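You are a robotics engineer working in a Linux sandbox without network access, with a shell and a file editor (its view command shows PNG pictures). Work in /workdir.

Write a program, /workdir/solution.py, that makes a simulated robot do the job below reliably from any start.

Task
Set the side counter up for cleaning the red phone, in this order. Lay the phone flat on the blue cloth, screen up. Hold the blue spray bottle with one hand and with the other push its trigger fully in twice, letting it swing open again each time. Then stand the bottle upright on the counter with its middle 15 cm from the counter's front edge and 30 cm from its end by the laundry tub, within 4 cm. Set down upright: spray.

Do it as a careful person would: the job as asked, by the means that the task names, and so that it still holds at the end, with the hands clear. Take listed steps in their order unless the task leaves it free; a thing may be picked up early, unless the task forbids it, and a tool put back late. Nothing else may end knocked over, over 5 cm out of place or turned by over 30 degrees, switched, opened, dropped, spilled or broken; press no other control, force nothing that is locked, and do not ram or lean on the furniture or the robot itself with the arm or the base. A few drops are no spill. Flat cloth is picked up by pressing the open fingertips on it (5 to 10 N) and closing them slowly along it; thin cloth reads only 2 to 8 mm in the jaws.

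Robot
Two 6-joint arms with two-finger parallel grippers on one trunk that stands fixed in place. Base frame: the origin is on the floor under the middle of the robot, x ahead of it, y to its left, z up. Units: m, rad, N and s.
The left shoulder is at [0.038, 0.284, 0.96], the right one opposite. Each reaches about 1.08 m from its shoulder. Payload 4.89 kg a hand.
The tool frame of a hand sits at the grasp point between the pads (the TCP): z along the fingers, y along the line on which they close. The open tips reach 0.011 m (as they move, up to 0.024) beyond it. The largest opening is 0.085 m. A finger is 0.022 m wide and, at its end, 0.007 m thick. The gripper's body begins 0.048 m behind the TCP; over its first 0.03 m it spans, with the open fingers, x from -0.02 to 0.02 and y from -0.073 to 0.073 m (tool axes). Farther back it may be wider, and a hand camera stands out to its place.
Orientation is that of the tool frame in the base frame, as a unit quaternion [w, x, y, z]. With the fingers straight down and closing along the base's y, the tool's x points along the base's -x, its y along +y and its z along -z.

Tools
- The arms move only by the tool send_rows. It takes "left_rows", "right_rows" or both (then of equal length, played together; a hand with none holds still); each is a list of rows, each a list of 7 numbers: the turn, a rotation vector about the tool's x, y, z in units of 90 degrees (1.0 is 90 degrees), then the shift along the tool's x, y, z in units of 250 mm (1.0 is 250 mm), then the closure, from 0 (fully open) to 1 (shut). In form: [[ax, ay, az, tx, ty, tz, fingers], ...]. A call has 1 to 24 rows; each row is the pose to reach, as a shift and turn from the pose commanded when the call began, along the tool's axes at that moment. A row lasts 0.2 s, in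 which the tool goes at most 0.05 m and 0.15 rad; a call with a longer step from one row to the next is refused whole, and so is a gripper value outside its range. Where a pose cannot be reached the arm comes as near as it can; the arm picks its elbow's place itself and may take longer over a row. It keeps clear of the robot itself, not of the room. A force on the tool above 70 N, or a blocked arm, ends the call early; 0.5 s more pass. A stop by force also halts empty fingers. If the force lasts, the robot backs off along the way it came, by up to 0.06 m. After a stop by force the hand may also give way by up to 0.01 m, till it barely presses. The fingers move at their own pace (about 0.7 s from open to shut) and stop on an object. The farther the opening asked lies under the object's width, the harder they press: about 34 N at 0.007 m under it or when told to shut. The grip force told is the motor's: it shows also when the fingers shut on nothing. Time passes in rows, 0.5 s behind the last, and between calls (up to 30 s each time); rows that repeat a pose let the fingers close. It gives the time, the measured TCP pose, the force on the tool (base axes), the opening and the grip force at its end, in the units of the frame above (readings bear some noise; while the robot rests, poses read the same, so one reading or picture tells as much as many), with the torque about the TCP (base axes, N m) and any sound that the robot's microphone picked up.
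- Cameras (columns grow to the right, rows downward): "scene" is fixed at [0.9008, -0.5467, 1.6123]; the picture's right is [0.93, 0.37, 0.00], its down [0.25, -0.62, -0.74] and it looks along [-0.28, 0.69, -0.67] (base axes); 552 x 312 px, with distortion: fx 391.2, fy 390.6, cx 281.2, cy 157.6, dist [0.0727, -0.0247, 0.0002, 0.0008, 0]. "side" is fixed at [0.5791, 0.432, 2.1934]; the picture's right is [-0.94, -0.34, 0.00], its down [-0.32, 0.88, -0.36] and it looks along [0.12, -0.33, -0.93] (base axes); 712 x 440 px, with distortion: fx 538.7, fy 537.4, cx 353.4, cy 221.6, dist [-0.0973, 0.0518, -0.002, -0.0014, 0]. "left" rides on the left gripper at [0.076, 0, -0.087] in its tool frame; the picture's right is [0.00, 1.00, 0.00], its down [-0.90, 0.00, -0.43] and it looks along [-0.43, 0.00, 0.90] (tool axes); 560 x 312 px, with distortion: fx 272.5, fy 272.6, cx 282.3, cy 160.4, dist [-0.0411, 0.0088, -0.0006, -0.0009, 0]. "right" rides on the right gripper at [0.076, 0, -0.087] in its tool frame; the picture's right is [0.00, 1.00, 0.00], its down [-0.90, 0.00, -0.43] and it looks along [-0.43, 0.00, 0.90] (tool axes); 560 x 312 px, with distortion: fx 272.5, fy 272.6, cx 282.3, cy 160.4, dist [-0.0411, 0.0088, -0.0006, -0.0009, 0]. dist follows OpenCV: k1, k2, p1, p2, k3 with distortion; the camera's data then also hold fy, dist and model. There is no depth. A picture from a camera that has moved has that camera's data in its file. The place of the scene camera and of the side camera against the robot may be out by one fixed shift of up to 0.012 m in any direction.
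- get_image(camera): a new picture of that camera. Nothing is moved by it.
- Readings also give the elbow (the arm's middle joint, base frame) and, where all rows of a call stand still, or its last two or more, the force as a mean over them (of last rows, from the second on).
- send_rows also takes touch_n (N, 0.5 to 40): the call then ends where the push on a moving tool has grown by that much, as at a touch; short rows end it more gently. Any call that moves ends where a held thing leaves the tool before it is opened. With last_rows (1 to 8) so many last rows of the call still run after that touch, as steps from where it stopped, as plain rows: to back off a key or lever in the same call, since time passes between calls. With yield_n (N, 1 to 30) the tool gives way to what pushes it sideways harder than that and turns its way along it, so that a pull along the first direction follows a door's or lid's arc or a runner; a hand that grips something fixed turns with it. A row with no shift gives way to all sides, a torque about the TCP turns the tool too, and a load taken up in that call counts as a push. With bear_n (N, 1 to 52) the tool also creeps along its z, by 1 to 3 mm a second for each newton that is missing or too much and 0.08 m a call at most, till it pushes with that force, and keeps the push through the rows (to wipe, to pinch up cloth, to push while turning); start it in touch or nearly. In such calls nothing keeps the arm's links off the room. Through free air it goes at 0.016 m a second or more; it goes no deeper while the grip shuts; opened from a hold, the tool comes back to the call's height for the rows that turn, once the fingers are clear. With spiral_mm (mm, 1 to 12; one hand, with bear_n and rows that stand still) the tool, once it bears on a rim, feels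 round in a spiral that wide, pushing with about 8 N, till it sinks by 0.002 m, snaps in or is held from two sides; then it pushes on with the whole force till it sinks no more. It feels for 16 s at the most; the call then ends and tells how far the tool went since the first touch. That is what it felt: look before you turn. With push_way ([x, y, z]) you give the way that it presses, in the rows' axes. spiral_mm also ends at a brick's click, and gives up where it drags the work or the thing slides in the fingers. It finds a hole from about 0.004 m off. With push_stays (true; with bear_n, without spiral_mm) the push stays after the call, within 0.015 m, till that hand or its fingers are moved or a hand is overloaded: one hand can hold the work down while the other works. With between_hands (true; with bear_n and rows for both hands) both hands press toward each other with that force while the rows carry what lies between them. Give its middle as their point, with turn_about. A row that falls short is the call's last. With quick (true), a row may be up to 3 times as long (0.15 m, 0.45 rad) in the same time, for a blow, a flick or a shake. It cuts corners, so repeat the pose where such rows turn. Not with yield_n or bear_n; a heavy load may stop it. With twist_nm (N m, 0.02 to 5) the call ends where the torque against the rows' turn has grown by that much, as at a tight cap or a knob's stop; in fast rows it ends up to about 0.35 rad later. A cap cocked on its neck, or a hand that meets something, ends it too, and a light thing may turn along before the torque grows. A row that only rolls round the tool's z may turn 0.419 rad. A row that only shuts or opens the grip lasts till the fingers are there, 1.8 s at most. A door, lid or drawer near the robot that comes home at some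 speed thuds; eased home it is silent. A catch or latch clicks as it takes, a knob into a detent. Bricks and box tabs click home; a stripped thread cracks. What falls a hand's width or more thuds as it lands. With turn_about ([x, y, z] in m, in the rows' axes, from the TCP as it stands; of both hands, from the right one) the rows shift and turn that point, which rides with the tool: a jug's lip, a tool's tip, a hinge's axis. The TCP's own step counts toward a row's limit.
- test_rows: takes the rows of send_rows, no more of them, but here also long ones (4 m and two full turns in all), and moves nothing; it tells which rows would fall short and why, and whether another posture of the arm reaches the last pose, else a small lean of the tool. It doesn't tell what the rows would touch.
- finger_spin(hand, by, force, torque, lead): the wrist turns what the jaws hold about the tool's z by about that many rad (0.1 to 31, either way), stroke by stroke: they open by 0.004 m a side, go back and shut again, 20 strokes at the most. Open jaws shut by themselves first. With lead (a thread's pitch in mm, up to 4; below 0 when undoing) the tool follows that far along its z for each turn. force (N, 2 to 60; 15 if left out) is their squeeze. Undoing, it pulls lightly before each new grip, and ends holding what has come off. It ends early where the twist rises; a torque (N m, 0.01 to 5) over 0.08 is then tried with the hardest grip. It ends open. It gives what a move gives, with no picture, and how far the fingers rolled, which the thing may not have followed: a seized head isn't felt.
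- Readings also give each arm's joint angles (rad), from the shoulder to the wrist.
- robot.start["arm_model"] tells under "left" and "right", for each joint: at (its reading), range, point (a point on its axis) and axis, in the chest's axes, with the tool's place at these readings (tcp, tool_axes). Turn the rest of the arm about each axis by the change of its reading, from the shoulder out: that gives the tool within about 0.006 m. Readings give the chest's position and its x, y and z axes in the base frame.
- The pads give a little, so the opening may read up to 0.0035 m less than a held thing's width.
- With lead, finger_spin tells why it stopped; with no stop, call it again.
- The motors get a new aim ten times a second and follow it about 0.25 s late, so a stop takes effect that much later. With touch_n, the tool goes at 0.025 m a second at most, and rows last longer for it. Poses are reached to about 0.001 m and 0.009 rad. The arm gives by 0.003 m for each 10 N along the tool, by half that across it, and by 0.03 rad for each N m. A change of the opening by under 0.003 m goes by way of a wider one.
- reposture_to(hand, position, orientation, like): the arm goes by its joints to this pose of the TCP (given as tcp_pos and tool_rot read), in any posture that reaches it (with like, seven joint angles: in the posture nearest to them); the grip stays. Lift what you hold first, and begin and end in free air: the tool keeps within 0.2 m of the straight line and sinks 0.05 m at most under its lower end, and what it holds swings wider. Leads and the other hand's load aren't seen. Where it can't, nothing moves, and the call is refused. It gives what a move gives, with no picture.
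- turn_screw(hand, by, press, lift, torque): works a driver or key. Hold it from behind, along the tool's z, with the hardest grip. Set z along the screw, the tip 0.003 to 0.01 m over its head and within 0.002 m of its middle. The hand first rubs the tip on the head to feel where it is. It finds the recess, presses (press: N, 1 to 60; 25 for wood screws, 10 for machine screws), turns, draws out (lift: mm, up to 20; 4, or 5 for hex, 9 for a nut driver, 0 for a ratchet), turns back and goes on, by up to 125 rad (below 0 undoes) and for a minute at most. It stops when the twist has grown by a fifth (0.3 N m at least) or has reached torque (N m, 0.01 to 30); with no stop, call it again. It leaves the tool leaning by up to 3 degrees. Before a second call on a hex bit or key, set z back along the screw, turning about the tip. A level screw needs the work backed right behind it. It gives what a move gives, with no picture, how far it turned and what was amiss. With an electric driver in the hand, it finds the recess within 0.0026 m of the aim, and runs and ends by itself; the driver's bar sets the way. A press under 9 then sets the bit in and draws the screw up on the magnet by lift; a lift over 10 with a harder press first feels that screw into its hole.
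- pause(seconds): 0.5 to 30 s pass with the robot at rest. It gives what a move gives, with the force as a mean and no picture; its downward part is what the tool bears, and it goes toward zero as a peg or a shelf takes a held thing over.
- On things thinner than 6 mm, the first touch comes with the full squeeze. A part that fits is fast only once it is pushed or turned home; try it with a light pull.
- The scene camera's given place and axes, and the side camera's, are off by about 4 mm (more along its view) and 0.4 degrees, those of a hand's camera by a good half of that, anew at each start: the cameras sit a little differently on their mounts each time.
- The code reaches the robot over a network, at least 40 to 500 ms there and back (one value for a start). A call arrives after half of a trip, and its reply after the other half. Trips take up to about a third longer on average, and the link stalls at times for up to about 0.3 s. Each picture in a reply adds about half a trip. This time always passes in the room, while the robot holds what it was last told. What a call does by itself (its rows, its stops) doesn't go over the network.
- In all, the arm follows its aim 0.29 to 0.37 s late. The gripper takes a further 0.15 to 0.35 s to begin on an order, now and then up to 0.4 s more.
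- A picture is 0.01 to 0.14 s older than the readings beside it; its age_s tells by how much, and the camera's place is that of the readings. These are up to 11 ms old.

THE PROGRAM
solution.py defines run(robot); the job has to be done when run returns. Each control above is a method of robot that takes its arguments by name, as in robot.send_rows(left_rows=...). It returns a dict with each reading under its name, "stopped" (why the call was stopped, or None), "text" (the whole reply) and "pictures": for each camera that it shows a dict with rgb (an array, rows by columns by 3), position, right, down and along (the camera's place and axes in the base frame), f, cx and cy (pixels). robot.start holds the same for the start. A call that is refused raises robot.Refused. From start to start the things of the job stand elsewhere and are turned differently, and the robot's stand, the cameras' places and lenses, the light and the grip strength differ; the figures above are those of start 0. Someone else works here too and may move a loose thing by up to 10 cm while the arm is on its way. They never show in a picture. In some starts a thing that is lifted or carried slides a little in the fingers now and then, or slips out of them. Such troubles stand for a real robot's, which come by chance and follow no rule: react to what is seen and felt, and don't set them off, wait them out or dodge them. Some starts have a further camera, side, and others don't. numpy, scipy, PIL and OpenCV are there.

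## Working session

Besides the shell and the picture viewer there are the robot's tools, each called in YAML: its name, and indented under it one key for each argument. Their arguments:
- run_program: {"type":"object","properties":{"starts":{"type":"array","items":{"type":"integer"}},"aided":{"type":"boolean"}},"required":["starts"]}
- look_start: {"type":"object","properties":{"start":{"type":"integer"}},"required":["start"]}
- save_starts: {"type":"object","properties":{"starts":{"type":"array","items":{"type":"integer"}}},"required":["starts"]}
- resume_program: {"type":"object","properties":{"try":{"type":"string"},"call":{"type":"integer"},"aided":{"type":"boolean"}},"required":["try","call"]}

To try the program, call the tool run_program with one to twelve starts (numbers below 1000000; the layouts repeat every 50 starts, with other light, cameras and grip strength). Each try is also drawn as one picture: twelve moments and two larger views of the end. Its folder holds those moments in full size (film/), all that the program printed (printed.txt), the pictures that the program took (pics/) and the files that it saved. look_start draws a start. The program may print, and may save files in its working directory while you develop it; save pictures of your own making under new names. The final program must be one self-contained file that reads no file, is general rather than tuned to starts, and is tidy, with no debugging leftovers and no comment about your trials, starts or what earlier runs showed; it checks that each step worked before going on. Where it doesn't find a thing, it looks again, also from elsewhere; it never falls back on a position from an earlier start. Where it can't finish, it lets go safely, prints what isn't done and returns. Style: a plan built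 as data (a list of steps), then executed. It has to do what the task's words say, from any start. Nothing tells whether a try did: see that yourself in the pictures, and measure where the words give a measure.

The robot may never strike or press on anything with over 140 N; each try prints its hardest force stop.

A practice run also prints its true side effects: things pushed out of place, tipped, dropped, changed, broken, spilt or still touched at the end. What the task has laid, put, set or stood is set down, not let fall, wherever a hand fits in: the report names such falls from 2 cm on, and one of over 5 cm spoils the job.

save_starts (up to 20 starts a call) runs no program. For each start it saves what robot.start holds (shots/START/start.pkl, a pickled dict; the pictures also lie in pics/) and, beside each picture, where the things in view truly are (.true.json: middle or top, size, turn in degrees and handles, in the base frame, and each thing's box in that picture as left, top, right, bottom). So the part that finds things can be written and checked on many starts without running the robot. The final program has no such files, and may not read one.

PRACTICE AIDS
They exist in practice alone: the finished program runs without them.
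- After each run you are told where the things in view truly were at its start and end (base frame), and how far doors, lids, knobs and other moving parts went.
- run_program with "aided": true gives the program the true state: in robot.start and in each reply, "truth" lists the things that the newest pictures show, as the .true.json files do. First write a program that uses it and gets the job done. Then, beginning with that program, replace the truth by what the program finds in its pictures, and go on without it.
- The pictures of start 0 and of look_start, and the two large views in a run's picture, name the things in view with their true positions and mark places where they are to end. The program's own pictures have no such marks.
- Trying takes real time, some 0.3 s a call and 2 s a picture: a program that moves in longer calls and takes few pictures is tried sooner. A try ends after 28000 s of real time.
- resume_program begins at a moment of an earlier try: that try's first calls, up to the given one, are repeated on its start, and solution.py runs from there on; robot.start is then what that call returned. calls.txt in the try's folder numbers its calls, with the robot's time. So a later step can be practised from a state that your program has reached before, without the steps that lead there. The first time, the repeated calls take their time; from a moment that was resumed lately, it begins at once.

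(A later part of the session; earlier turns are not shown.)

View /workdir/runs/028_start1015/film.png

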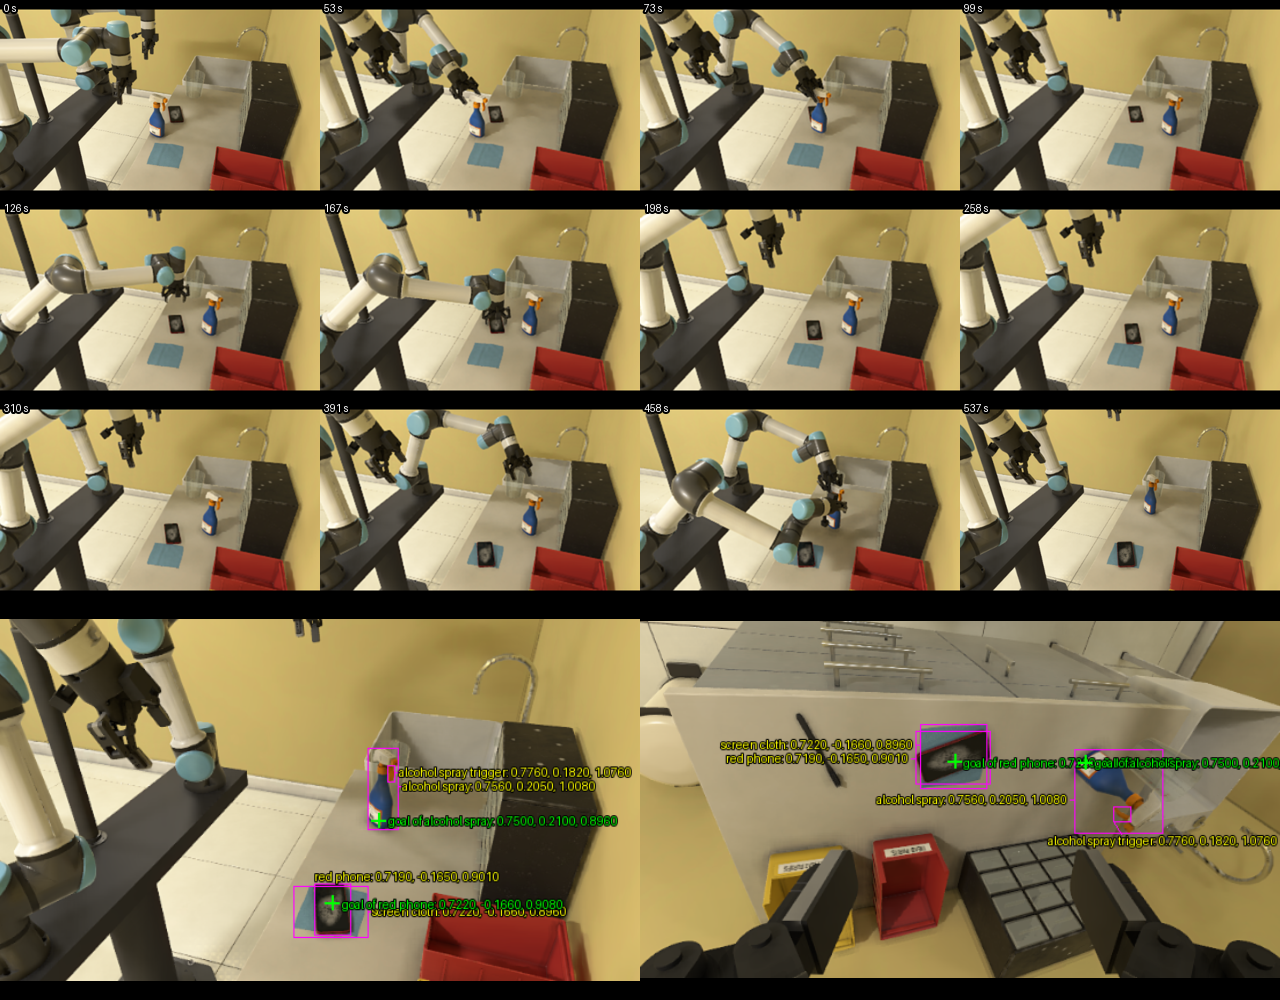

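View /tmp/ends.png

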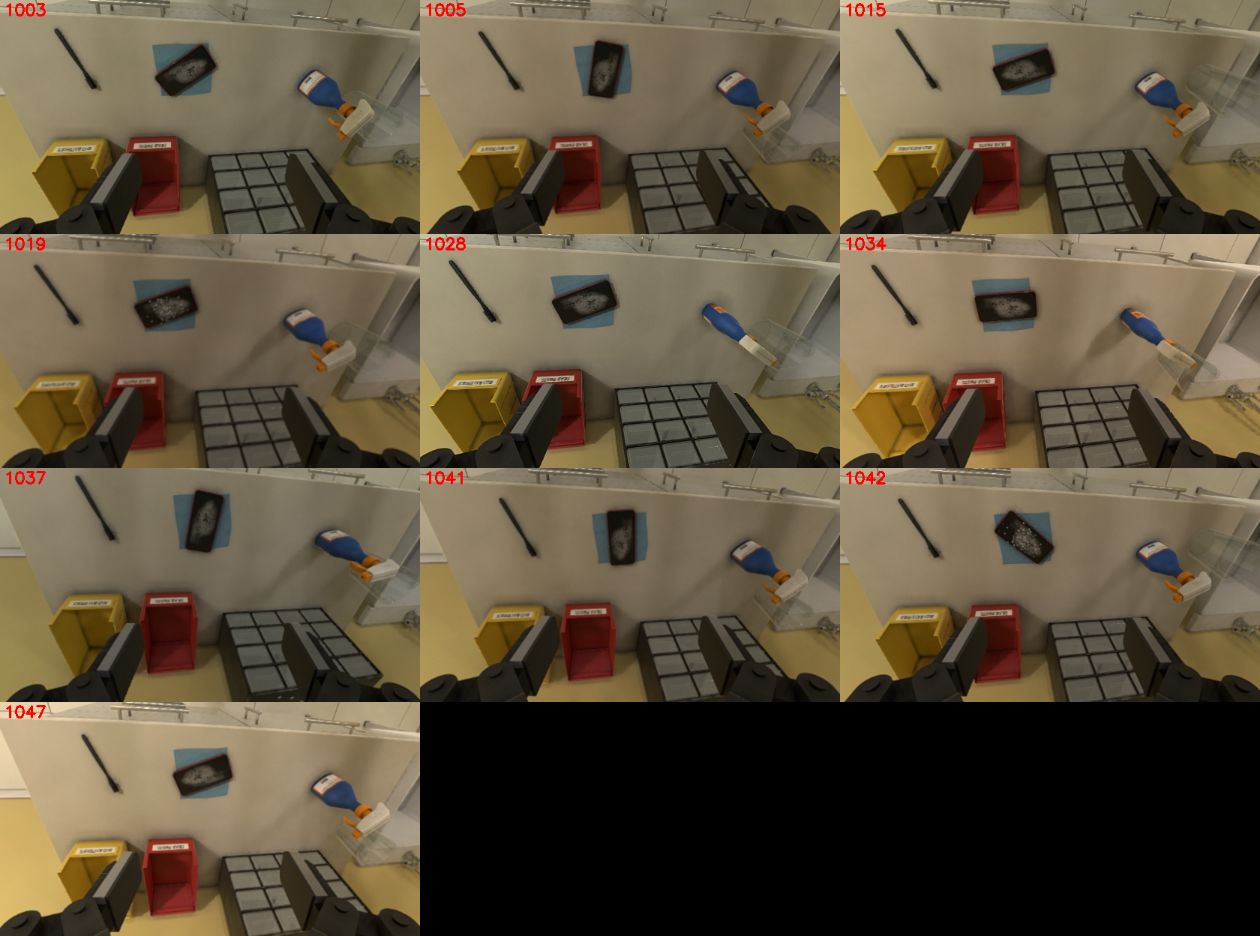

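```bash
cd /workdir; md5sum solution.py runs/028_start1047/solution.py; grep -c -E "trace|pickle|truth|[^_]open\(" solution.py; tail -42 solution.py | head -14
```

```text
a3e6826453e36b82d6e34830ab156c3b  solution.py
a3e6826453e36b82d6e34830ab156c3b  runs/028_start1047/solution.py
0
        return np.linalg.norm((middle - self.on_counter([FROM_FRONT], [FROM_END], [0])[0, :3])[:2]) < GOAL_TOLERANCE / 2


# The first step that is not done is the next one to do, so the survey comes round again after each change.
Step = namedtuple("Step", "title do done")
PLAN = [
    Step("look the counter over, hands clear", Job.survey, lambda job: job.surveyed),
    Step("stand the bottle up if it has fallen", Job.raise_bottle, Job.bottle_stands),
    Step("lay the phone on the cloth", Job.lay_phone, Job.phone_is_laid),
    Step("hold the bottle", Job.hold_bottle, lambda job: job.holding or job.is_pumped()),
    Step("push the trigger fully in twice", Job.pump, Job.is_pumped),
    Step("stand the bottle in its place", Job.stand_bottle, Job.bottle_is_placed),
]
MOST_STEPS, MOST_SETBACKS = 45, 14
```

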